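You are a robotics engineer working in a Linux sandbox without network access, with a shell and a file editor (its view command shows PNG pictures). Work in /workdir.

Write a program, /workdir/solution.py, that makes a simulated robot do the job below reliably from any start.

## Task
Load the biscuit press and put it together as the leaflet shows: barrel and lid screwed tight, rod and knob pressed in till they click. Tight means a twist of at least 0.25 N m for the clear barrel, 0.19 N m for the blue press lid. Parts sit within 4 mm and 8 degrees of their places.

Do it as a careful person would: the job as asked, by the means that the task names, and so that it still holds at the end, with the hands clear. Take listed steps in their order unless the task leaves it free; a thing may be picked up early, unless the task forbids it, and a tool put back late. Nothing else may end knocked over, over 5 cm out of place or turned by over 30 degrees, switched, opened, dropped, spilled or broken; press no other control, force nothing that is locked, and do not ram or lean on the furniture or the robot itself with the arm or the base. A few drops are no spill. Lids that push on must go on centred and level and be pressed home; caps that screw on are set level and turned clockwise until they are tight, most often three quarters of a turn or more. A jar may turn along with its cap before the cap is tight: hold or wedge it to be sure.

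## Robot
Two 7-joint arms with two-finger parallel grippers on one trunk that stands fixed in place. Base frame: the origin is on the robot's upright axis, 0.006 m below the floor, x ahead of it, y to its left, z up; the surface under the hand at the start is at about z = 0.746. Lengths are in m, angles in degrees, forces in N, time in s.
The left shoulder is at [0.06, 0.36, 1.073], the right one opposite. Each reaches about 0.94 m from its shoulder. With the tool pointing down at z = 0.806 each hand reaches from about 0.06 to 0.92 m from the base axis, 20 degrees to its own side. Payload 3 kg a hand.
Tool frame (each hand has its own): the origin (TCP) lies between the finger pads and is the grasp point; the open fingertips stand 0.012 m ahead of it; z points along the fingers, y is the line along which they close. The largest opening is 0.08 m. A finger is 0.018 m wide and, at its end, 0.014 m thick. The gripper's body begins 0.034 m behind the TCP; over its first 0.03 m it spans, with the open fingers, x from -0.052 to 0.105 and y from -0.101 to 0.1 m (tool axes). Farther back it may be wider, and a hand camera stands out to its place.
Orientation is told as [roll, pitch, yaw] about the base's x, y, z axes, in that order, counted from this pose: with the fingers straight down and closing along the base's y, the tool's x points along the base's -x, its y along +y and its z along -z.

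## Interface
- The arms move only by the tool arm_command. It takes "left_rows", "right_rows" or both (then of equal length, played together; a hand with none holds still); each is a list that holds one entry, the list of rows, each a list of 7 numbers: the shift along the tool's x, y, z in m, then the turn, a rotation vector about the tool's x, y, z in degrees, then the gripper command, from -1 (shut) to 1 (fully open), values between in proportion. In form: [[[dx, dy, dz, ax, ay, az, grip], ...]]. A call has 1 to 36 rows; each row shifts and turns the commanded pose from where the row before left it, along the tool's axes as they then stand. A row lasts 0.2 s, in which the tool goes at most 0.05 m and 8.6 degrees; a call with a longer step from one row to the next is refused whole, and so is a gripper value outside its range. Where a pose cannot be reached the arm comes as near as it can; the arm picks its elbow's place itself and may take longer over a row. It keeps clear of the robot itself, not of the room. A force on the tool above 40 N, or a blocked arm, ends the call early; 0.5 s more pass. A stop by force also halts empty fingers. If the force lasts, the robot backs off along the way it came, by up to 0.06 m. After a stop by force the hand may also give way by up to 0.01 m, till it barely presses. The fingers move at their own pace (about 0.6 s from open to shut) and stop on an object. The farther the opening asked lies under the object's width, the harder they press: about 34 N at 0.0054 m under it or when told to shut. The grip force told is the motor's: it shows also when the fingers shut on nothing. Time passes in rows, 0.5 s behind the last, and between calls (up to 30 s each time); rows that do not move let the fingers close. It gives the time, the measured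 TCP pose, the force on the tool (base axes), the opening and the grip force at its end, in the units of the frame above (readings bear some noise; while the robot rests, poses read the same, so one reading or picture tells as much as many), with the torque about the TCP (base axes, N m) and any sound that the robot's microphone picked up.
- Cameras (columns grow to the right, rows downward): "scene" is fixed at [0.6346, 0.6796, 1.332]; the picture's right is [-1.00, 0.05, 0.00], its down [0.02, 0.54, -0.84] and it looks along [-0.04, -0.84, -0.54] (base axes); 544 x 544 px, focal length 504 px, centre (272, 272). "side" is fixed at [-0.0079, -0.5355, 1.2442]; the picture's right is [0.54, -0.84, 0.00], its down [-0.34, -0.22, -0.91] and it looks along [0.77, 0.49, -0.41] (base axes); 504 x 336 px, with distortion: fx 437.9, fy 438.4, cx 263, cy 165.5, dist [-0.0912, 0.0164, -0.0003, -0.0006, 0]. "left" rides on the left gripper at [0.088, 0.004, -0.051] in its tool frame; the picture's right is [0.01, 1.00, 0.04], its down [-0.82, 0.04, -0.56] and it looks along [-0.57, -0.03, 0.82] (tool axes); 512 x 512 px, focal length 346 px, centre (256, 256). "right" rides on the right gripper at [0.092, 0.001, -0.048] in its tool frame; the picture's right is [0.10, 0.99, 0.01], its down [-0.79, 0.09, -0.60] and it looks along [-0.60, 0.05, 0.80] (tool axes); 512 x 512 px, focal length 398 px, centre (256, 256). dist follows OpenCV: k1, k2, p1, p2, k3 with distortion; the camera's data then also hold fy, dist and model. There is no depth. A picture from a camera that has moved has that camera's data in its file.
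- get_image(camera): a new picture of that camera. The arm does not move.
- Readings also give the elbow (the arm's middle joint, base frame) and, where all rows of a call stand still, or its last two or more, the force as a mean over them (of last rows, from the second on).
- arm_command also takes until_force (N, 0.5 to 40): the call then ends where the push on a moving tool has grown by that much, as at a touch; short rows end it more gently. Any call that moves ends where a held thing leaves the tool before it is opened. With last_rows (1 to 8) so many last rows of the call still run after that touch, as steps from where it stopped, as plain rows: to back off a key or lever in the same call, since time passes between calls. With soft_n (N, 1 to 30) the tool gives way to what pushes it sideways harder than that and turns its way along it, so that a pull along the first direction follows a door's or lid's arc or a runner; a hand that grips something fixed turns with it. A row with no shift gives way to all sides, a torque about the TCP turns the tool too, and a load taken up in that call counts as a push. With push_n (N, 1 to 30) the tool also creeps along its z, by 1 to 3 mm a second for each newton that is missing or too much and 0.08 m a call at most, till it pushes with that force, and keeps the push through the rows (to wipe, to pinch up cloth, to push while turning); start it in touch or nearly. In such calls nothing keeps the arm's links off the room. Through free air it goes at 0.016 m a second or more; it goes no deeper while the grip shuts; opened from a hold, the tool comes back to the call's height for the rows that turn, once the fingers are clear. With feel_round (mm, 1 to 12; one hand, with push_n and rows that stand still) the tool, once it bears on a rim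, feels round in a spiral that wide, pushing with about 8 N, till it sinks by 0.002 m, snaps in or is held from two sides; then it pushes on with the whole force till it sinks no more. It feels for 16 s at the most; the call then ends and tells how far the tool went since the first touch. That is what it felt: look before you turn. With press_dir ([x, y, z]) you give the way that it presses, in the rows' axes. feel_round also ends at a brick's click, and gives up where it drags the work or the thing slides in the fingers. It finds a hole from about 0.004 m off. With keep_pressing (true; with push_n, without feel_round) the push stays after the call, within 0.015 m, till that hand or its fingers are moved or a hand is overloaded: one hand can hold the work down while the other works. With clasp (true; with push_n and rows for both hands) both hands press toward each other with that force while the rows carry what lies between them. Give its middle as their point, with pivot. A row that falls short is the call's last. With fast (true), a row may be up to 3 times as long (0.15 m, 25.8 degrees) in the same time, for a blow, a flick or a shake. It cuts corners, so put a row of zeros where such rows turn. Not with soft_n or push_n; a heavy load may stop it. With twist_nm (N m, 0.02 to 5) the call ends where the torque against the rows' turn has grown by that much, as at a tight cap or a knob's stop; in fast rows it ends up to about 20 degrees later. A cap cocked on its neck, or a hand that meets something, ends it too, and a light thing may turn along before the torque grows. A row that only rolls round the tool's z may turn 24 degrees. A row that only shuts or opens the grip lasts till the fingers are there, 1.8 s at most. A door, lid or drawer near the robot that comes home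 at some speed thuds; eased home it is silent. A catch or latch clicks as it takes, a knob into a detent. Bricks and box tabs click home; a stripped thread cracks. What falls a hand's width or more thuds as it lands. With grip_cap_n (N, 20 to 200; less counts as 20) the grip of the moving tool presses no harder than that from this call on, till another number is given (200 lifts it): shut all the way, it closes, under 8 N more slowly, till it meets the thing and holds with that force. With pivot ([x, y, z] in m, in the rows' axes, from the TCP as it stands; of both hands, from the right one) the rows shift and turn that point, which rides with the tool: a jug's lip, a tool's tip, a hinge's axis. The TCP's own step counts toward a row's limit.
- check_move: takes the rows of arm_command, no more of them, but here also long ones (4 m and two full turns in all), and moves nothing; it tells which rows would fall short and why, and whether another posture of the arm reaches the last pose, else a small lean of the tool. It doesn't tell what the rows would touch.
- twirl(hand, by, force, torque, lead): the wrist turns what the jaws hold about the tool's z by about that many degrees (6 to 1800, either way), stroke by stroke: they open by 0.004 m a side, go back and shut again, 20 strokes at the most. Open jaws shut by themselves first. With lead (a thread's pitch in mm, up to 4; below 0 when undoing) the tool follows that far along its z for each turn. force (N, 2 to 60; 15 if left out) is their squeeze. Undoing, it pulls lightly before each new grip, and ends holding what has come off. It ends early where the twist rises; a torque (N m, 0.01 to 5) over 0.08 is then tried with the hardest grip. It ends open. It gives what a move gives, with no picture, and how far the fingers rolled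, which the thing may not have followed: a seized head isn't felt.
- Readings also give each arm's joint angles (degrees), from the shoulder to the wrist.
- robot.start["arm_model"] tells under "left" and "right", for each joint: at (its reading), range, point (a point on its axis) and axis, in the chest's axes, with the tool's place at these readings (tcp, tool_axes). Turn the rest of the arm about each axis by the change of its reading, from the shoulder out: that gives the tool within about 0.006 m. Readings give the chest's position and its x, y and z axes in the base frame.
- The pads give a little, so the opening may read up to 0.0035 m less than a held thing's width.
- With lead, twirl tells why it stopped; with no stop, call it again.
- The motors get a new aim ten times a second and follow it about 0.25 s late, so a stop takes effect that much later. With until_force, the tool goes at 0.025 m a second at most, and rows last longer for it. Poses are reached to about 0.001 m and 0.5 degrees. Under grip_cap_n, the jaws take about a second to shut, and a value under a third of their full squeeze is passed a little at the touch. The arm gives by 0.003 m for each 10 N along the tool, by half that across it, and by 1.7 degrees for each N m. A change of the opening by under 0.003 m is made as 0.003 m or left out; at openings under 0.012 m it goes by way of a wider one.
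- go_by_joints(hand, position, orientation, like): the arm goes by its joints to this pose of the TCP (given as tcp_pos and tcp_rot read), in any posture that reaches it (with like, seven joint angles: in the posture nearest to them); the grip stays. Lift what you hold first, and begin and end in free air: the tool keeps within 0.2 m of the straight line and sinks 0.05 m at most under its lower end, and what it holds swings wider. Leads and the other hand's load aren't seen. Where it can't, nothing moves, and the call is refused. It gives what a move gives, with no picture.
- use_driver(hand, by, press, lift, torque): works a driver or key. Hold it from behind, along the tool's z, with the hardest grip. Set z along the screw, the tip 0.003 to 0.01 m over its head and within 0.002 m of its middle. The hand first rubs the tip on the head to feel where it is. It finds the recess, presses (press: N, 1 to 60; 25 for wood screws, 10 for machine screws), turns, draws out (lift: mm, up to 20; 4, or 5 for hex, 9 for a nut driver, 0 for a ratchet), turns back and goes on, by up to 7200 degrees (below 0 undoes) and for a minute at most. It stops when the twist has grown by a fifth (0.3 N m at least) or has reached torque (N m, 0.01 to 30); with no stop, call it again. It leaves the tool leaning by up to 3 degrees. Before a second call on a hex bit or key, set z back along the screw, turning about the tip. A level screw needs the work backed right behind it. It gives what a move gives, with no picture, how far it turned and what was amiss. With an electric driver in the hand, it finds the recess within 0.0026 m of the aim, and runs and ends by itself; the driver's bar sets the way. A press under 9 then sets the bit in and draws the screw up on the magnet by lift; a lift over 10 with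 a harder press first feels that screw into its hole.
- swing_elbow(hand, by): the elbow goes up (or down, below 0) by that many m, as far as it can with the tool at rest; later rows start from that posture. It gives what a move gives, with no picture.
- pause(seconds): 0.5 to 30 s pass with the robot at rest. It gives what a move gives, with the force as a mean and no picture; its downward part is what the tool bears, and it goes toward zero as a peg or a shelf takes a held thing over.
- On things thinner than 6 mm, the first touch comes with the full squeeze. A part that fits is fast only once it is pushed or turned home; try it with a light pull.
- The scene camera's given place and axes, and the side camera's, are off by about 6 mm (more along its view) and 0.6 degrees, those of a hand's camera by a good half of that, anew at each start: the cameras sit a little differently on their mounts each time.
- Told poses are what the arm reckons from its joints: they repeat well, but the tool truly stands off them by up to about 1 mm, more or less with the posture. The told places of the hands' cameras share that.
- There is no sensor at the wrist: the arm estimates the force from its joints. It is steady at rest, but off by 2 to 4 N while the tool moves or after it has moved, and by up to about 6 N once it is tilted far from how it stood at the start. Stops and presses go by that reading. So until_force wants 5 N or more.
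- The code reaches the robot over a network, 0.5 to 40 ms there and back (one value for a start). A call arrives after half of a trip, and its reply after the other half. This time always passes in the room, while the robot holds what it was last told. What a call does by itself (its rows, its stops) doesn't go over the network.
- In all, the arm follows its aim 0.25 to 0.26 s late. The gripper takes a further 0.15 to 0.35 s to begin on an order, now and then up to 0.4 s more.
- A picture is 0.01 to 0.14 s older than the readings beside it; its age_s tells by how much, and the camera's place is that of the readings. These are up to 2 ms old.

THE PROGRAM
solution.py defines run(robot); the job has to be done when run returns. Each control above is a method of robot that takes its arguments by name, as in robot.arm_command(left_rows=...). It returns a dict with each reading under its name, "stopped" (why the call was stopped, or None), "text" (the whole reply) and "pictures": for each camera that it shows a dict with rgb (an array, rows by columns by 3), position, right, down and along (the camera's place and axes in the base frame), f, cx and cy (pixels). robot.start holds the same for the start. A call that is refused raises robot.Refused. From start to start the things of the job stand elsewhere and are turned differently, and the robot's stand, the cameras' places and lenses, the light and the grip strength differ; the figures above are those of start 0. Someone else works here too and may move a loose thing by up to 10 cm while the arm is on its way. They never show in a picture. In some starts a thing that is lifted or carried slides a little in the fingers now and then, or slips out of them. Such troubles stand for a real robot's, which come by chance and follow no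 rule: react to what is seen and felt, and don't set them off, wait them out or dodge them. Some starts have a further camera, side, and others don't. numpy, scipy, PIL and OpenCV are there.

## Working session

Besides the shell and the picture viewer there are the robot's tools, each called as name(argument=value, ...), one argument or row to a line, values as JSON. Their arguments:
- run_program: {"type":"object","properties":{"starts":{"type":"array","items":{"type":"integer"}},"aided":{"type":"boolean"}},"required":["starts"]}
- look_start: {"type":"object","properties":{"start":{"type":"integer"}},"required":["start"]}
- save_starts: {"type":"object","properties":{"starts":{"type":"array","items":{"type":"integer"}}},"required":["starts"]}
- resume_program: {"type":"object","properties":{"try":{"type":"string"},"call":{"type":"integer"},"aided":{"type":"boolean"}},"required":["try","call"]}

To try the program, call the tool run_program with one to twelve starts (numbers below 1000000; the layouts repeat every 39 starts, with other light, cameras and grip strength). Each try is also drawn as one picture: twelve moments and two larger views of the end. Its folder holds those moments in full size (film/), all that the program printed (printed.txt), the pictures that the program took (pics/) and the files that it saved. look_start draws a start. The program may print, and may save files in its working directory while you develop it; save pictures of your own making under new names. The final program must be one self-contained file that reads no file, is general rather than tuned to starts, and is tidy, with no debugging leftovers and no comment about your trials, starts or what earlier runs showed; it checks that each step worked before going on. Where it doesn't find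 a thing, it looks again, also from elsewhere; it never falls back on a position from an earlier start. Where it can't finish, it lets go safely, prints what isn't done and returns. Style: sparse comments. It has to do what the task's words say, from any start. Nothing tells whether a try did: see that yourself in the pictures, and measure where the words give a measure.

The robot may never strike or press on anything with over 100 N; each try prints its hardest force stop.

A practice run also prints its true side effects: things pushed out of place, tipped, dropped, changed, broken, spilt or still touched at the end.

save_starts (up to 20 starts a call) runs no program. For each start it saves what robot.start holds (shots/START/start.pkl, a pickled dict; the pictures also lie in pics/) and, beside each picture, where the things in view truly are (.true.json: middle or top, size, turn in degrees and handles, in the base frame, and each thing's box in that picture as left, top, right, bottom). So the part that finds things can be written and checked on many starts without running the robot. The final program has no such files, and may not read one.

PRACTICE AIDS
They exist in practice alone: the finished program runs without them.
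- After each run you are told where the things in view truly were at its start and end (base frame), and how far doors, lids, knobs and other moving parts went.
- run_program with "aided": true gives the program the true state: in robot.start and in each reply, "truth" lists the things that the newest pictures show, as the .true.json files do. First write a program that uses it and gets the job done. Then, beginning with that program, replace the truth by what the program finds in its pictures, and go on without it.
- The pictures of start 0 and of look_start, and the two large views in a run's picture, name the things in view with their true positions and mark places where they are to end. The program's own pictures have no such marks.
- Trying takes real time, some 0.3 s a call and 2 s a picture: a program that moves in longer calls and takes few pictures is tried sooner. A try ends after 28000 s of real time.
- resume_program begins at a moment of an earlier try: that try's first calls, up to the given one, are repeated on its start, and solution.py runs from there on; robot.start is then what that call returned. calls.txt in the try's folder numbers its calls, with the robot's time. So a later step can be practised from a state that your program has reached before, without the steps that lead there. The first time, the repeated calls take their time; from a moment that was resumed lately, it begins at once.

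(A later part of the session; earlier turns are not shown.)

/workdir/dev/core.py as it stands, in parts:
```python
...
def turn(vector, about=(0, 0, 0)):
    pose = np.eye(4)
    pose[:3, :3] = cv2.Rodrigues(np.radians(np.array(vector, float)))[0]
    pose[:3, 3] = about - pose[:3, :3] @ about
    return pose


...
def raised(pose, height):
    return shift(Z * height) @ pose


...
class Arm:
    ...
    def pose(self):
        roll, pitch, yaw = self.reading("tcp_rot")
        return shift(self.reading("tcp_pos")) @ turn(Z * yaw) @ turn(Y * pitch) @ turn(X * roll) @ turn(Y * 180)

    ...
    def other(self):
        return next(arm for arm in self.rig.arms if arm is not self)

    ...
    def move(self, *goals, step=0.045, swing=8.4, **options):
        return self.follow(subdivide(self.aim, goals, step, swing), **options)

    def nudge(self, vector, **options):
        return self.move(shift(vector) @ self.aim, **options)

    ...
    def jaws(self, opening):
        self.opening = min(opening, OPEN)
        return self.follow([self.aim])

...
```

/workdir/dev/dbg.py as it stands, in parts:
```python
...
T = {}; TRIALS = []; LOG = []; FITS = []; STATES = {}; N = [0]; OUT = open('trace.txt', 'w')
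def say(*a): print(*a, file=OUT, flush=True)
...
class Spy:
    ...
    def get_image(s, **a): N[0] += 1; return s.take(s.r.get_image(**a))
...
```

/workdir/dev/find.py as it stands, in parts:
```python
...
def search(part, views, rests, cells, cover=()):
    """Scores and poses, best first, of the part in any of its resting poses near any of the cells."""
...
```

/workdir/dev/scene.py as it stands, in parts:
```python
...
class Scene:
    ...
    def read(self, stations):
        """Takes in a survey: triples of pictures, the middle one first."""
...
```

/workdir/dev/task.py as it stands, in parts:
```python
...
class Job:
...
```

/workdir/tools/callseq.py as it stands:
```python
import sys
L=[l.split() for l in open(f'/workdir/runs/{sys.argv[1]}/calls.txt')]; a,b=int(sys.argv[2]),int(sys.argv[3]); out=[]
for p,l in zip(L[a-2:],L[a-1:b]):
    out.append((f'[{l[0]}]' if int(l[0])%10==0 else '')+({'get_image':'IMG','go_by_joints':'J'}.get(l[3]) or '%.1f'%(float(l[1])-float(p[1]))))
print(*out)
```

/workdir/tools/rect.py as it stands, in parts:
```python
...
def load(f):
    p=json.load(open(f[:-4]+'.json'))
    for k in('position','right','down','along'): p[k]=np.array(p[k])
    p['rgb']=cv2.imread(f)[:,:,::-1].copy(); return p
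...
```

```bash
cd /workdir && cat > exp.py <<'EOF'
def go(s):
    L,R=s.arms
    for a in s.arms: a.opening=0; a.load={}
    def tr():
        s.rig.robot.get_image(camera='left')
        say('      TRUTH',*[(n,T[n]['centre'],T[n].get('tilt'),T[n].get('yaw')) for n in ('lid','barrel') if n in T])
    arm=max(s.arms,key=lambda a:a.pose[2,3]); tr()
    axis=np.array(T['barrel']['centre'])
    start=arm.aim=arm.pose
    arm.jaws(0.08); tr(); arm.jaws(0); tr()
    start=arm.aim=arm.pose; axis=np.array(T['barrel']['centre'])
    stroke=[turn(Z*a,axis)@raised(start,0.001) for a in range(0,31,5)]
    for i in range(3):
        arm.move(*stroke,step=0.003); tr()
        arm.jaws(0.08); tr(); arm.move(*stroke[::-1]); tr(); arm.jaws(0); tr()
        lv=arm.other.pose[2,3]
        arm.move(raised(start,0.008),step=0.003); tr()
        if arm.other.pose[2,3]<lv+0.0015: break
    Job.free_hands=lambda s:0
go(s)
EOF
```

```text
(no output)
```

resume_program(
  try="076_start5010",
  call=298,
  aided=true,
)

```text
start 5010: the program ran to its end; ended at 460 s after 16 calls; force stops 0; side effects: pr barrel is still touched; pr lid is still touched; picture: runs/079_start5010/film.png
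truly, at the start (base frame, m): press foot middle [0.73, 0.106, 0.754], turned -175.0 degrees; star disc middle [0.61, 0.172, 0.775], turned -75.0 degrees; chilled dough log middle [0.714, -0.074, 0.782], turned -170.0 degrees; white piston middle [0.511, -0.267, 0.755], turned -16.0 degrees; red dosing collar middle [0.538, -0.071, 0.75], turned -104.0 degrees; black cross handle middle [0.718, -0.008, 0.749], turned -9.0 degrees; clear barrel middle [0.475, -0.056, 0.766], turned 99.0 degrees; piston rod middle [0.59, 0.095, 0.793], turned -140.0 degrees; blue press lid middle [0.523, -0.151, 0.754], turned -172.0 degrees; blue end knob middle [0.407, 0.095, 0.75], turned -59.0 degrees; parts holder middle [0.599, 0.136, 0.757], turned -102.0 degrees; biscuit chimney middle [0.556, 0.386, 0.761], turned -100.0 degrees; biscuit fence middle [0.709, 0.375, 0.764], turned -54.0 degrees; biscuit fence middle [0.765, 0.298, 0.764], turned -54.0 degrees; biscuit rack middle [0.76, 0.353, 0.749], turned -54.0 degrees; red lollipop middle [0.822, 0.316, 0.778], turned -54.0 degrees
truly, at the end (base frame, m): press foot middle [0.336, -0.055, 0.754], turned -175.0 degrees; star disc middle [0.336, -0.054, 0.755], turned -180.0 degrees; chilled dough log middle [0.714, -0.074, 0.782], turned -170.0 degrees; white piston middle [0.511, -0.267, 0.755], turned -16.0 degrees; red dosing collar middle [0.538, -0.071, 0.75], turned -104.0 degrees; black cross handle middle [0.718, -0.008, 0.749], turned -9.0 degrees; clear barrel middle [0.414, 0.021, 0.795], turned -31.0 degrees; piston rod middle [0.59, 0.095, 0.793], turned -140.0 degrees; blue press lid middle [0.416, 0.023, 0.86], turned 93.0 degrees; parts holder middle [0.599, 0.136, 0.757], turned -102.0 degrees;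 biscuit chimney middle [0.556, 0.386, 0.761], turned -100.0 degrees; biscuit fence middle [0.765, 0.298, 0.764], turned -54.0 degrees
The press is loaded and put together.
```

```bash
cd /workdir && head -42 runs/079_start5010/trace.txt | cut -c1-150
```

```text
      TRUTH ('lid', [0.413, 0.026, 0.855], 0, 74.0) ('barrel', [0.413, 0.026, 0.793], 0, -45.0)
  . 445 go/jaws r 1 449 [411.2 23.0 863.1] [-0 43 -68] F [2 -2 -1] Tz -0.23 0.13 oz 816.5 w 80.0 0.1  
      TRUTH ('lid', [0.41, 0.025, 0.855], 0, 74.0) ('barrel', [0.41, 0.025, 0.794], 0, -45.0)
  . 447 go/jaws r 1 451 [411.2 23.2 863.0] [-0 43 -68] F [-0 -3 -1] Tz -0.17 0.28 oz 816.3 w 59.4 32.1  
      TRUTH ('lid', [0.41, 0.026, 0.855], 0, 74.0) ('barrel', [0.411, 0.025, 0.794], 0, -45.0)
  . 449 <module>/go r 7 453 [419.0 21.2 862.4] [-1 42 -40] F [-6 -7 3] Tz -1.13 1.49 oz 815.8 w 58.4 28.8  
      TRUTH ('lid', [0.415, 0.024, 0.855], 1, 95.0) ('barrel', [0.415, 0.024, 0.793], 1, -29.0)
  . 451 go/jaws r 1 455 [419.2 21.1 862.6] [-1 42 -40] F [3 -1 -2] Tz -0.21 0.03 oz 816.4 w 80.0 0.1  
      TRUTH ('lid', [0.411, 0.02, 0.855], 0, 93.0) ('barrel', [0.411, 0.02, 0.794], 0, -31.0)
  . 453 <module>/go r 7 457 [418.9 22.8 862.3] [0 42 -68] F [2 -3 -2] Tz -0.29 0.35 oz 816.4 w 80.0 0.1  
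      TRUTH ('lid', [0.411, 0.02, 0.855], 0, 92.0) ('barrel', [0.411, 0.02, 0.794], 0, -31.0)
  . 455 go/jaws r 1 458 [415.3 22.5 861.8] [-0 42 -68] F [-8 -7 2] Tz -0.34 0.31 oz 815.9 w 59.5 31.7  
      TRUTH ('lid', [0.415, 0.023, 0.855], 1, 93.0) ('barrel', [0.415, 0.022, 0.793], 1, -31.0)
  . 457 <module>/go r 3 460 [415.7 22.4 866.7] [-0 42 -68] F [-6 -6 -4] Tz -0.31 0.37 oz 817.2 w 59.4 32.5  
      TRUTH ('lid', [0.416, 0.023, 0.86], 1, 93.0) ('barrel', [0.414, 0.021, 0.795], 1, -31.0)
END t 460 k 1.0516 table 0.7407 cpu 0
SEAT foot [0 0 0] disc [0 1 0]
```

```bash
cd /workdir && cat > tools/dough.py <<'EOF'
import sys,re,glob,pickle
for f in sorted(g for a in sys.argv[1:] for g in glob.glob(f'/workdir/runs/{a}/trace.txt')):
    L=open(f).read(); k=re.search(r'END t \d+ k (\S+)',L)
    try: log=pickle.load(open(f.replace('trace.txt','log.pkl'),'rb'))[0]; sz=[e['T']['dough']['size'] for e in log if 'dough' in e['T']]; sz[0]
    except Exception: continue
    full=re.search(r'pick/nudge.* w \S+ (\S+)',L)
    for blk in re.findall(r'> pick \d+ dough.*?(?:pick/nudge[^\n]*|TROUBLE)',L,re.S):
        rows=[(m[1],float(m[2]),float(m[3])) for m in re.finditer(r'\. \d+ (grip/\S+|pick/grip|pick/nudge) .* w (\S+) (\S+)',blk)]
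        if not rows: continue
        out=[]
        for i in range(0,len(rows)-7,8): out.append('%.1f/%.1f>%.1f/%.1f'%(rows[i+1][1],rows[i+1][2],rows[i+5][1],sorted(r[2] for r in rows[i+4:i+7])[1]))
        print(f.split('/')[-2].replace('start',''),'D%.1f'%(sz[0][2]*1000/80*39),'w%.1f'%(38.5*float(k[1])),'G'+full[1][:2],*out,'end',[round(x*1000) for x in sz[-1][:2]])
EOF
python3 tools/dough.py '062*' '063*' '07*'; python3 tools/callseq.py 076_start5013 760 860
```

```text
062_172 D39.5 w38.7 G33 36.2/1.9>36.2/1.8 end [39, 39]
062_173 D41.0 w40.6 G25 32.2/10.7>37.7/0.7 48.9/0.0>36.4/1.6 end [41, 41]
062_174 D41.0 w40.4 G39 35.0/3.5>37.3/0.9 48.2/0.1>34.7/2.1 end [41, 41]
062_175 D40.0 w39.8 G38 35.6/2.5>35.4/2.0 end [40, 40]
062_176 D40.5 w39.8 G36 37.0/1.4>37.0/1.8 end [40, 40]
062_178 D38.0 w37.7 G26 35.3/1.9>35.0/1.2 end [38, 38]
062_179 D36.6 w36.1 G38 27.0/13.8>32.7/0.5 44.1/0.0>30.8/1.2 end [37, 37]
063_180 D41.4 w40.8 G40 37.0/1.7>37.0/2.3 end [41, 41]
063_181 D36.1 w35.7 G41 31.9/2.4>31.9/2.3 end [36, 36]
063_182 D36.6 w36.0 G28 33.6/1.9>33.6/1.5 end [36, 36]
063_183 D37.5 w36.8 G22 33.9/6.4>34.2/1.2 end [37, 37]
063_183 D37.5 w36.8 G22 30.4/15.8>34.9/3.2 end [37, 37]
063_183 D37.5 w36.8 G22 33.9/0.7>34.2/1.2 end [37, 37]
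063_184 D36.1 w35.0 G36 32.4/1.7>32.4/1.5 end [36, 36]
063_185 D41.0 w40.4 G31 36.3/3.2>36.3/2.7 end [41, 41]
063_186 D36.1 w35.8 G37 30.7/4.2>32.6/1.8 end [36, 36]
063_187 D39.5 w39.0 G24 34.9/2.6>34.8/2.0 end [39, 39]
063_188 D41.9 w41.5 G38 38.4/2.4>38.4/1.6 end [42, 42]
063_189 D41.9 w41.1 G36 38.5/2.5>38.4/1.4 end [42, 42]
063_189 D41.9 w41.1 G36 38.4/1.1>38.5/1.7 end [42, 42]
063_189 D41.9 w41.1 G36 38.4/1.7>38.4/1.2 end [42, 42]
070_184 D36.1 w35.5 G36 30.8/3.6>30.4/3.8 end [36, 36]
070_190 D36.6 w35.7 G33 31.0/4.7>30.9/3.9 end [36, 36]
070_191 D38.5 w38.1 G28 33.8/3.3>33.4/3.1 end [39, 39]
070_191 D38.5 w38.1 G28 34.2/3.3>32.7/1.0 46.0/0.1>30.4/2.4 end [39, 39]
070_191 D38.5 w38.1 G28 31.5/2.7>31.2/1.7 30.8/3.0>30.8/2.4 45.6/0.1>29.6/3.0 end [39, 39]
070_192 D37.5 w36.9 G44 29.9/7.4>29.9/7.8 end [38, 38]
070_193 D39.0 w38.8 G28 32.7/4.7>32.7/4.8 end [39, 39]
070_194 D36.1 w35.5 G26 31.4/3.3>31.2/3.4 end [36, 36]
070_195 D40.0 w39.4 G30 34.7/3.2>34.7/2.6 end [40, 40]
070_196 D41.4 w40.6 G27 36.3/3.5>36.1/2.8 end [41, 41]
070_197 D37.0 w36.8 G30 32.2/3.2>32.2/3.6 end [37, 37]
070_198 D40.0 w39.2 G40 33.6/0.1>33.6/1.5 47.0/0.1>31.4/1.0 31.4/2.4>28.2/3.3 end [40, 40]
075_199 D40.5 w39.7 G27 34.2/4.3>34.2/1.1 47.8/0.0>30.4/4.3 end [40, 40]
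075_200 D36.6 w36.0 G28 29.4/4.7>29.9/5.7 end [37, 37]
075_201 D39.0 w38.2 G32 33.8/3.5>33.8/2.9 end [39, 39]
075_202 D40.5 w39.8 G41 35.2/2.3>35.3/2.3 end [40, 40]
075_203 D41.9 w41.0 G37 36.5/2.9>36.5/2.8 end [42, 42]
075_204 D41.0 w40.6 G34 34.3/4.8>34.3/5.0 end [41, 41]
075_205 D38.5 w38.0 G34 31.4/7.3>31.2/6.9 end [39, 39]
075_206 D37.5 w37.0 G40 25.8/15.4>32.3/0.4 45.3/0.1>27.0/3.4 end [38, 38]
075_207 D36.6 w36.1 G34 29.8/6.0>29.6/6.4 end [37, 37]
075_208 D40.0 w39.3 G34 34.8/2.8>34.8/2.4 end [40, 40]
077_5010 D41.0 w40.5 G32 35.6/2.9>35.6/2.6 end [41, 41]
077_5013 D37.5 w36.8 G35 30.4/7.1>30.4/6.6 end [37, 37]
077_5016 D41.4 w40.8 G29 36.1/3.5>35.9/2.7 end [41, 41]
077_5017 D36.1 w35.7 G30 30.8/0.0>31.5/0.5 43.7/0.1>25.5/7.1 end [36, 36]
077_5017 D36.1 w35.7 G30 29.0/1.7>29.0/1.4 26.9/4.0>26.9/3.7 end [36, 36]
077_5017 D36.1 w35.7 G30 30.4/0.8>30.4/0.6 25.9/8.1>25.5/6.8 end [36, 36]
[760]IMG 1.1 0.9 0.9 0.7 IMG 14.1 1.2 0.7 0.7 [770]1.6 1.1 0.7 1.1 0.7 1.3 3.0 6.1 0.7 IMG [780]3.0 0.7 IMG 2.3 0.7 IMG 4.6 J 3.2 0.7 [790]IMG 1.7 0.7 IMG 3.2 1.9 0.7 2.1 1.1 1.7 [800]0.7 3.5 0.7 1.1 3.5 0.9 1.6 0.8 3.5 0.7 [810]1.1 3.5 0.9 1.6 0.7 3.5 0.7 1.1 3.8 1.1 [820]1.6 0.7 3.5 0.7 1.1 3.5 1.2 1.4 0.7 3.5 [830]0.7 1.1 3.7 1.2 1.6 0.7 8.1 1.3 1.5 3.0 [840]4.3 0.7 IMG 1.2 2.3 1.1 1.3 1.1 1.7 1.1 [850]1.7 0.7 1.0 0.7 1.1 1.5 0.9 0.9 1.0 1.1 [860]4.1
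```

```bash
cd /workdir && wc -l dev/*.py && cat dev/core.py dev/parts.py
```

```text
    25 dev/base0.py
    46 dev/base1.py
   276 dev/core.py
   123 dev/dbg.py
    24 dev/dbg_old.py
   179 dev/find.py
    19 dev/main.py
   163 dev/parts.py
   172 dev/plan.py
   263 dev/scene.py
   903 dev/task.py
   147 dev/view.py
  2340 total
"""Loads and assembles the biscuit press with two arms, guided by the hand cameras."""
import collections
import contextlib
import functools
import itertools

import cv2
import numpy as np
from scipy import ndimage
from scipy.spatial import cKDTree
from scipy.spatial.transform import Rotation

X, Y, Z = np.eye(3)
OPEN = 0.08
TABLE = 0.746
MOUNT_SLACK = 0.003, 0.35  # how far a hand camera may be off its told place and axes


class Trouble(Exception):
    """A step did not work out."""


class Cramped(Trouble):
    """The hand has no room or no reach for a move."""


class Misjudged(Trouble):
    """A close look shows a part lying otherwise than was thought."""


class Slipped(Trouble):
    """A part has left the fingers."""


# Poses are 4 x 4 matrices in the base frame; angles are in degrees.

def unit(v):
    return v / np.maximum(np.linalg.norm(v, axis=-1, keepdims=True), 1e-12)


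def shift(v):
    pose = np.eye(4)
    pose[:3, 3] = v
    return pose


def turn(vector, about=(0, 0, 0)):
    pose = np.eye(4)
    pose[:3, :3] = cv2.Rodrigues(np.radians(np.array(vector, float)))[0]
    pose[:3, 3] = about - pose[:3, :3] @ about
    return pose


def apply(pose, points):
    return points @ pose[:3, :3].T + pose[:3, 3]


def between(a, b):
    """Shift and rotation vector that lead from pose a to pose b, in a's axes."""
    step = np.linalg.solve(a, b)
    return step[:3, 3], Rotation.from_matrix(step[:3, :3]).as_rotvec(degrees=True)


def tool_pose(point, yaw=0, tilt=0):
    """Fingers down and closing level. A positive tilt raises the camera's side."""
    return shift(point) @ turn(Z * yaw) @ turn(Y * (180 + tilt))


def raised(pose, height):
    return shift(Z * height) @ pose


def backed(tool, length):
    return tool @ shift(-Z * length)


def heading(vector):
    return np.degrees(np.arctan2(vector[1], vector[0]))


def subdivide(start, goals, step, swing):
    path = []
    for goal in goals:
        travel = goal[:3, 3] - start[:3, 3]
        spin = between(start, goal)[1]
        count = int(max(np.linalg.norm(travel) / step, np.linalg.norm(spin) / swing) - 1e-6) + 1
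        path += [shift(travel * i / count) @ start @ turn(spin * i / count) for i in range(1, count + 1)]
        start = goal
    return path


class Chain:
    """Kinematics of one arm, for many postures at once."""

    REST = np.array([0, 0, 0, 120, 0, 60, -45.0])

    def __init__(self, model, start):
        chest = shift(start["chest position"])
        chest[:3, :3] = np.transpose(start["chest axes"])
        tool = shift(model["tcp"])
        tool[:3, :3] = np.transpose(model["tool_axes"])
        self.tool = chest @ tool
        self.points = apply(chest, np.array(model["point"]))
        self.axes = unit(np.array(model["axis"]) @ chest[:3, :3].T)
        self.at = np.array(model["at"])
        self.low, self.high = np.transpose(model["range"]) + [[8], [-8]]
        self.low[3], self.low[4], self.high[4] = 42, -125, 125  # elbow not quite stretched, wrist not flipped

    def forward(self, joints):
        pose = np.tile(np.eye(4), (len(joints), 1, 1))
        points, axes = [], []
        for point, axis, angle in zip(self.points, self.axes, np.radians(joints - self.at).T):
            points.append(pose[:, :3, :3] @ point + pose[:, :3, 3])
            axes.append(pose[:, :3, :3] @ axis)
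            link = np.tile(np.eye(4), (len(joints), 1, 1))
            link[:, :3, :3] = Rotation.from_rotvec(angle[:, None] * axis).as_matrix()
            link[:, :3, 3] = point - link[:, :3, :3] @ point
            pose = pose @ link
        return pose @ self.tool, np.stack(points, 1), np.stack(axes, 1)

    def solve(self, goals, rounds=36):
        """Joint angles for each goal, and by how much they miss it."""
        goals = np.reshape(goals, (-1, 4, 4))
        joints = np.tile(self.REST, (len(goals), 1))
        for i in range(rounds):
            tool, points, axes = self.forward(joints)
            spin = Rotation.from_matrix(goals[:, :3, :3] @ tool[:, :3, :3].transpose(0, 2, 1)).as_rotvec()
            error = np.hstack([goals[:, :3, 3] - tool[:, :3, 3], 0.2 * spin])
            rates = np.concatenate([np.cross(axes, tool[:, None, :3, 3] - points), 0.2 * axes], 2)
            jacobian = rates.transpose(0, 2, 1)
            relax = np.radians(self.REST - joints)[..., None] * (0.15 if i < rounds - 6 else 0)
            relax[:, 6] = 0
            step = relax + rates @ np.linalg.solve(jacobian @ rates + 2e-4 * np.eye(6),
                                                   error[..., None] - jacobian @ relax)
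            step = np.degrees(step[..., 0])
            joints += step / np.maximum(1, np.abs(step).max(1, keepdims=True) / 20)
            joints[:, :6] = np.clip(joints[:, :6], self.low[:6], self.high[:6])
        joints[:, 6] = (joints[:, 6] - self.REST[6] + 180) % 360 - 180 + self.REST[6]
        overwound = np.abs(joints[:, 6] - joints[:, 6].clip(self.low[6], self.high[6]))
        return joints, np.linalg.norm(error, axis=1) + 0.0012 * overwound


class Arm:
    def __init__(self, rig, side):
        self.rig, self.side = rig, side
        self.sign = 1 if side == "left" else -1
        self.chain = Chain(rig.reply["arm_model"][side], rig.reply)
        self.aim = self.pose
        self.opening = OPEN
        self.load = {}  # held parts, with their poses in the tool frame
        picture = rig.reply["pictures"][side]
        self.eye = apply(np.linalg.inv(self.pose), np.array(picture["position"]))
        self.along = picture["along"] @ self.pose[:3, :3]
        self.pitch = np.degrees(np.arctan2(-self.along[0], self.along[2]))
        self.mount_error, self.mount_slack = np.zeros(6), MOUNT_SLACK

    def reading(self, name):
        return np.array(self.rig.reply[f"{self.side}_{name}"])

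    @property
    def pose(self):
        roll, pitch, yaw = self.reading("tcp_rot")
        return shift(self.reading("tcp_pos")) @ turn(Z * yaw) @ turn(Y * pitch) @ turn(X * roll) @ turn(Y * 180)

    @property
    def width(self):
        return float(self.reading("gripper_width"))

    @property
    def other(self):
        return next(arm for arm in self.rig.arms if arm is not self)

    def squeeze(self):
        """The grip force, read a few times over, as a light one flickers."""
        forces = []
        for _ in range(3):
            self.play([self.aim] * 2)
            forces.append(self.reading("finger_force"))
        return np.median(forces)

    def gripping(self):
        return self.squeeze() > 0.4 and self.width > 0.002

    def check_load(self):
        if self.load and not self.gripping():
            raise Slipped(f"the {list(self.load)[-1].name} slipped out of the fingers")

    def play(self, poses, **options):
        grip = float(min(1, 2 * self.opening / OPEN - 1))
        rows = [[*np.concatenate(between(a, b)).tolist(), grip] for a, b in zip([self.aim, *poses], poses)]
        self.aim = poses[-1]
        return self.rig.command(**{f"{self.side}_rows": [rows]}, **options)

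    def follow(self, path, **options):
        """Plays one row per pose; returns False if the arm stopped early."""
        alarms = 0
        while path:
            piece, path = path[:36], path[36:]
            if self.play(piece, **options):
                continue
            alarms += 1  # a light grip on a soft part gives false ones
            if "left the tool" not in str(self.rig.reply["stopped"]) or alarms > 12:
                return False
            self.check_load()
            left = [np.linalg.norm(np.hstack(between(self.aim, pose)) * np.repeat([300, 1], 3)) for pose in piece]
            path = subdivide(self.aim, piece[np.argmin(left):], 0.045, 8.5) + path
        return True

    def move(self, *goals, step=0.045, swing=8.4, **options):
        return self.follow(subdivide(self.aim, goals, step, swing), **options)

    def nudge(self, vector, **options):
        return self.move(shift(vector) @ self.aim, **options)

    def trim(self, goal, **options):
        """Moves by what the readings show to be left, which takes out the arm's lag."""
        self.aim = self.pose
        return self.move(goal, **options)

    def align(self, goal):
        for _ in range(6):
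            if np.linalg.norm((self.pose - goal)[:2, 3]) > 0.00035:
                self.trim(goal)

    def relax(self):
        """Takes up the usual posture again if the elbow has wandered off; only for use in free air."""
        robot, usual = self.rig.robot, self.chain.solve(self.pose)[0][0]
        if np.abs(self.reading("joint angles") - usual).max() > 25:
            with contextlib.suppress(robot.Refused):
                self.rig.reply = robot.go_by_joints(hand=self.side, position=self.reading("tcp_pos").tolist(),
                                                    orientation=self.reading("tcp_rot").tolist(), like=usual.tolist())
                self.aim = self.pose

    def lower(self, goal):
        """Goes gently down to the goal; returns False if the tool comes to bear on something first."""
        while not self.trim(goal, step=0.002, until_force=5) and self.pose[2, 3] > goal[2, 3] + 0.0015:
            level = self.pose[2, 3]
            self.nudge(-Z * 0.003, step=0.001)  # the force reading alone gives false alarms
            if level - self.pose[2, 3] < 0.0013:
                self.nudge(Z * 0.003)
                return False
        return True

    def feel_in(self):
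        """Presses down and circles until the held part sinks onto the one below."""
        self.follow([self.aim] * 10, push_n=8, feel_round=5, press_dir=(-self.pose[2, :3]).tolist())
        self.aim = self.pose

    def jaws(self, opening):
        self.opening = min(opening, OPEN)
        return self.follow([self.aim])

    def view(self):
        self.follow([self.aim])  # a picture is older than its pose, so the arm has to be at rest
        picture = self.rig.robot.get_image(camera=self.side)["pictures"][self.side]
        return View(picture, self.pose, self.width, self.mount_error)


class Rig:
    def __init__(self, robot):
        self.robot, self.reply = robot, robot.start
        self.clicks = 0
        self.arms = [Arm(self, "left"), Arm(self, "right")]

    def command(self, **arguments):
        self.reply = self.robot.arm_command(**arguments)
        self.clicks += any(word in str(self.reply.get("heard")) for word in ("snap", "click"))
        cut = self.reply["stopped"] or any("out of reach" in key for key in self.reply)
        for arm in self.arms:
            for part, grip in arm.load.items():
                part.pose = arm.pose @ grip
            if cut:
                arm.aim = arm.pose
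        return not cut


# Colour classes: ranges of log(red / green), log(blue / green) and log(brightness / the picture's median).
GREY = (-0.2, 0.2), (-0.25, 0.2), (-0.9, 1.5)
CLEAR = (-0.15, 0.18), (-0.22, 0.15), (-0.6, 0.7)
WHITE = (-0.16, 0.18), (-0.28, 0.15), (-0.15, 1.5)
BLACK = (-0.2, 0.2), (-0.22, 0.2), (-2.5, -0.05)
GOLD = (-0.08, 0.55), (-2.2, -0.25), (-1.4, 1.5)
TAN = (0, 0.45), (-1.3, -0.25), (-0.7, 1.2)
RED = (0.45, 2.2), (-1.2, 0.35), (-1.8, 0.8)
BLUE = (-1.2, -0.08), (0.15, 1), (-1.4, 1)
MIRROR = (-0.2, 0.45), (-0.7, 0.2), (-1, 1.5)

# Nominal shapes in mm, as tubes (inner radius, outer radius, bottom, top); one common scale is measured.
# A part may start on a stand of some height, have a bar across it, or not lie level when it is on its side.
SHAPES = {
    "foot": dict(tubes=[(24.3, 28.65, 12.5, 25), (20, 28.6, 0, 12.5)], colour=GREY),
    "disc": dict(tubes=[(0, 23.45, 0, 2.8)], colour=GOLD, stand=31),
    "barrel": dict(tubes=[(21, 23, 0, 100), (0, 23.8, 0.5, 9), (0, 23.8, 91, 99.5)], colour=CLEAR),
    "dough": dict(tubes=[(0, 19.3, 0, 79.5)], colour=TAN),
    "piston": dict(tubes=[(0, 20.1, 0, 10), (6.3, 10.4, 10, 28)], colour=WHITE, slump=117),
    "rod": dict(tubes=[(0, 5.9, 0, 65.5), (0, 3.75, 65.5, 92)], colour=MIRROR, stand=4),
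    "lid": dict(tubes=[(6.5, 27.8, 21.8, 25.8), (21, 28.7, 10, 21.8), (24.3, 28.7, 0, 10)], colour=BLUE),
    "collar": dict(tubes=[(6.5, 11.65, 0, 17.8)], colour=RED),
    "handle": dict(tubes=[(4.5, 10.7, 0, 15.8)], colour=BLACK, bar=(41.7, 8, 7)),
    "knob": dict(tubes=[(0, 11.65, 10, 18.7), (4, 11.65, 0, 10)], colour=BLUE),
}


class Part:
    """A part of the press. Its pose is that of its middle, with z along its axis."""

    scale = 1.0

    def __init__(self, name, tubes, colour, stand=0, bar=None, slump=90):
        self.name, self.colour, self.stand, self.bar, self.slump = name, colour, stand, bar, slump
        self.tubes = np.array(tubes, float)
        self.tubes[:, 2:] -= self.tubes[:, 3].max() / 2
        self.reversible = name in ("disc", "barrel", "dough", "collar", "handle")
        self.one_sided = name in ("foot", "piston", "lid", "knob")
        self.pose = None

    @property
    def centre(self):
        return self.pose[:3, 3].copy()

    @property
    def length(self):
        return mm(2 * self.tubes[:, 3].max())

    @property
    def radius(self):
        return mm(self.tubes[:, 1].max())

    @property
    def lying(self):
        return abs(self.pose[2, 2]) < 0.7

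    @property
    def inverted(self):
        return self.pose[2, 2] < -0.7 and not self.reversible

    @property
    def directed(self):
        """Whether it matters how the part is turned on the table."""
        return self.lying or bool(self.bar)

    def faces(self):
        """For each face that the part can rest on, the usual one first, the ways it may be turned."""
        yaws = [turn(Z * yaw) for yaw in range(0, 180 if self.reversible else 360, 10)]
        upright, lying = yaws if self.bar else yaws[:1], [yaw @ turn(X * self.slump) for yaw in yaws]
        faces = {"barrel": [lying, upright], "disc": [upright]}.get(self.name, [upright, lying])
        return faces + [[turn(X * 180)]] * self.one_sided

    def toppled(self, pose):
        """The pose turned onto the nearest face that the part can rest on."""
        tilt = np.degrees(np.arccos(np.clip(pose[2, 2], -1, 1)))
        fall = min(np.subtract((0, self.slump, 180), tilt), key=abs)
        return turn(unit(np.cross(Z, pose[:3, 2])) * fall, pose[:3, 3]) @ pose

    def holds(self, local, margin):
        """Which points (nominal mm, in the part's frame) lie in the part grown by the margin."""
        spread, height = np.hypot(local[..., 0], local[..., 1]), local[..., 2]
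        inside = (np.abs(local) < np.add(self.bar, margin)).all(-1) if self.bar else False
        for inner, outer, bottom, top in self.tubes + np.array([-1, 1, -1, 1]) * margin:
            inside = inside | (spread > inner) & (spread < outer) & (height > bottom) & (height < top)
        return inside

    def gaps(self, points, pose):
        """How far the points lie outside the part's bounds."""
        x, y, z = np.abs(apply(np.linalg.inv(pose), points)).T
        spread = np.hypot((x - mm(self.bar[0] - 7)).clip(0) if self.bar else x, y)
        return np.hypot((spread - self.radius).clip(0), (z - self.length / 2).clip(0))

    def hides(self, points, eye, pose, margin=-0.25):
        local, eye = (apply(np.linalg.inv(pose), p) / mm(1) for p in (points, eye))
        steps = np.linspace(0.8, 10, 40)[:, None, None] ** 2
        return self.holds(local + unit(eye - local) * steps, margin).any(0)

    def outline(self, pose, eye, spacing):
        """Points and directions of the edges that show from the eye."""
        toward = apply(np.linalg.inv(pose), eye) / mm(1)
        points, tangents = [], []

        def line(a, b):
            count = max(2, int(np.linalg.norm(b - a) / spacing))
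            points.append(np.linspace(a, b, 2 * count + 1)[1::2])
            tangents.append(np.tile(unit(b - a), (count, 1)))

        rims = [rim for tube in self.tubes for rim in itertools.product(tube[:2], tube[2:])]
        for radius, height in rims:
            if radius and rims.count((radius, height)) == 1:  # flush joints do not show
                spokes = circle(np.linspace(0, 360, max(12, int(6.3 * radius / spacing)), endpoint=False))
                points.append(radius * spokes + Z * height)
                tangents.append(np.cross(Z, spokes))
        for inner, outer, bottom, top in self.tubes:
            spread = np.hypot(*toward[:2])
            for radius in (outer, inner * (self.colour is CLEAR)):
                if 0 < radius < spread:
                    for side in circle(heading(toward) + np.degrees(np.arccos(radius / spread)) * np.array([-1, 1])):
                        line(radius * side + Z * bottom, radius * side + Z * top)
        if self.bar:
            box = corners(np.negative(self.bar), self.bar)
            for a, b in itertools.combinations(box, 2):
                if (a != b).sum() == 1:
                    line(a, b)
        points, tangents = apply(pose, mm(np.concatenate(points))), np.concatenate(tangents) @ pose[:3, :3].T
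        shown = np.linalg.norm(np.cross(tangents, unit(eye - points)), axis=1) > 0.3
        if self.colour is not CLEAR:
            shown &= ~self.hides(points, eye, pose)
        return points[shown], tangents[shown]

    def surface(self, pose=None):
        """Points spread over the outside."""
        points = []
        if self.bar:
            points += [corners(np.negative(self.bar), self.bar) * [share, 1, 1] for share in np.linspace(0.3, 1, 5)]
        for _, outer, bottom, top in self.tubes:
            rim = outer * circle(np.linspace(0, 360, int(outer) + 4, endpoint=False))
            points += [rim + Z * height for height in np.linspace(bottom, top, int((top - bottom) / 9) + 2)]
        return apply(self.pose if pose is None else pose, mm(np.concatenate(points)))

    def bulk(self):
        """Points spread over the outside and through the inside."""
        return np.concatenate([self.centre + share * (self.surface() - self.centre) for share in (1, 0.6, 0.2)])

    def patch(self, pose):
        """Points that show the part's colour."""
        inner, outer, bottom, top = self.tubes[0]
        if self.bar or abs(pose[2, 2]) < 0.7:
            end = X * self.bar[0] if self.bar else Z * self.tubes[:, 3].max()
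            return apply(pose, mm(np.linspace(-0.7 * end, 0.7 * end, 12)))
        height = (top + bottom) / 2 + np.sign(pose[2, 2]) * max(0, (top - bottom) / 2 - 3)
        return apply(pose, mm(circle(np.arange(0, 360, 30)) * max(0.7 * outer, (inner + outer) / 2) + Z * height))


def mm(nominal):
    return nominal * Part.scale / 1000


def circle(angles):
    angles = np.radians(angles)
    return np.stack([np.cos(angles), np.sin(angles), 0 * angles], -1)
```

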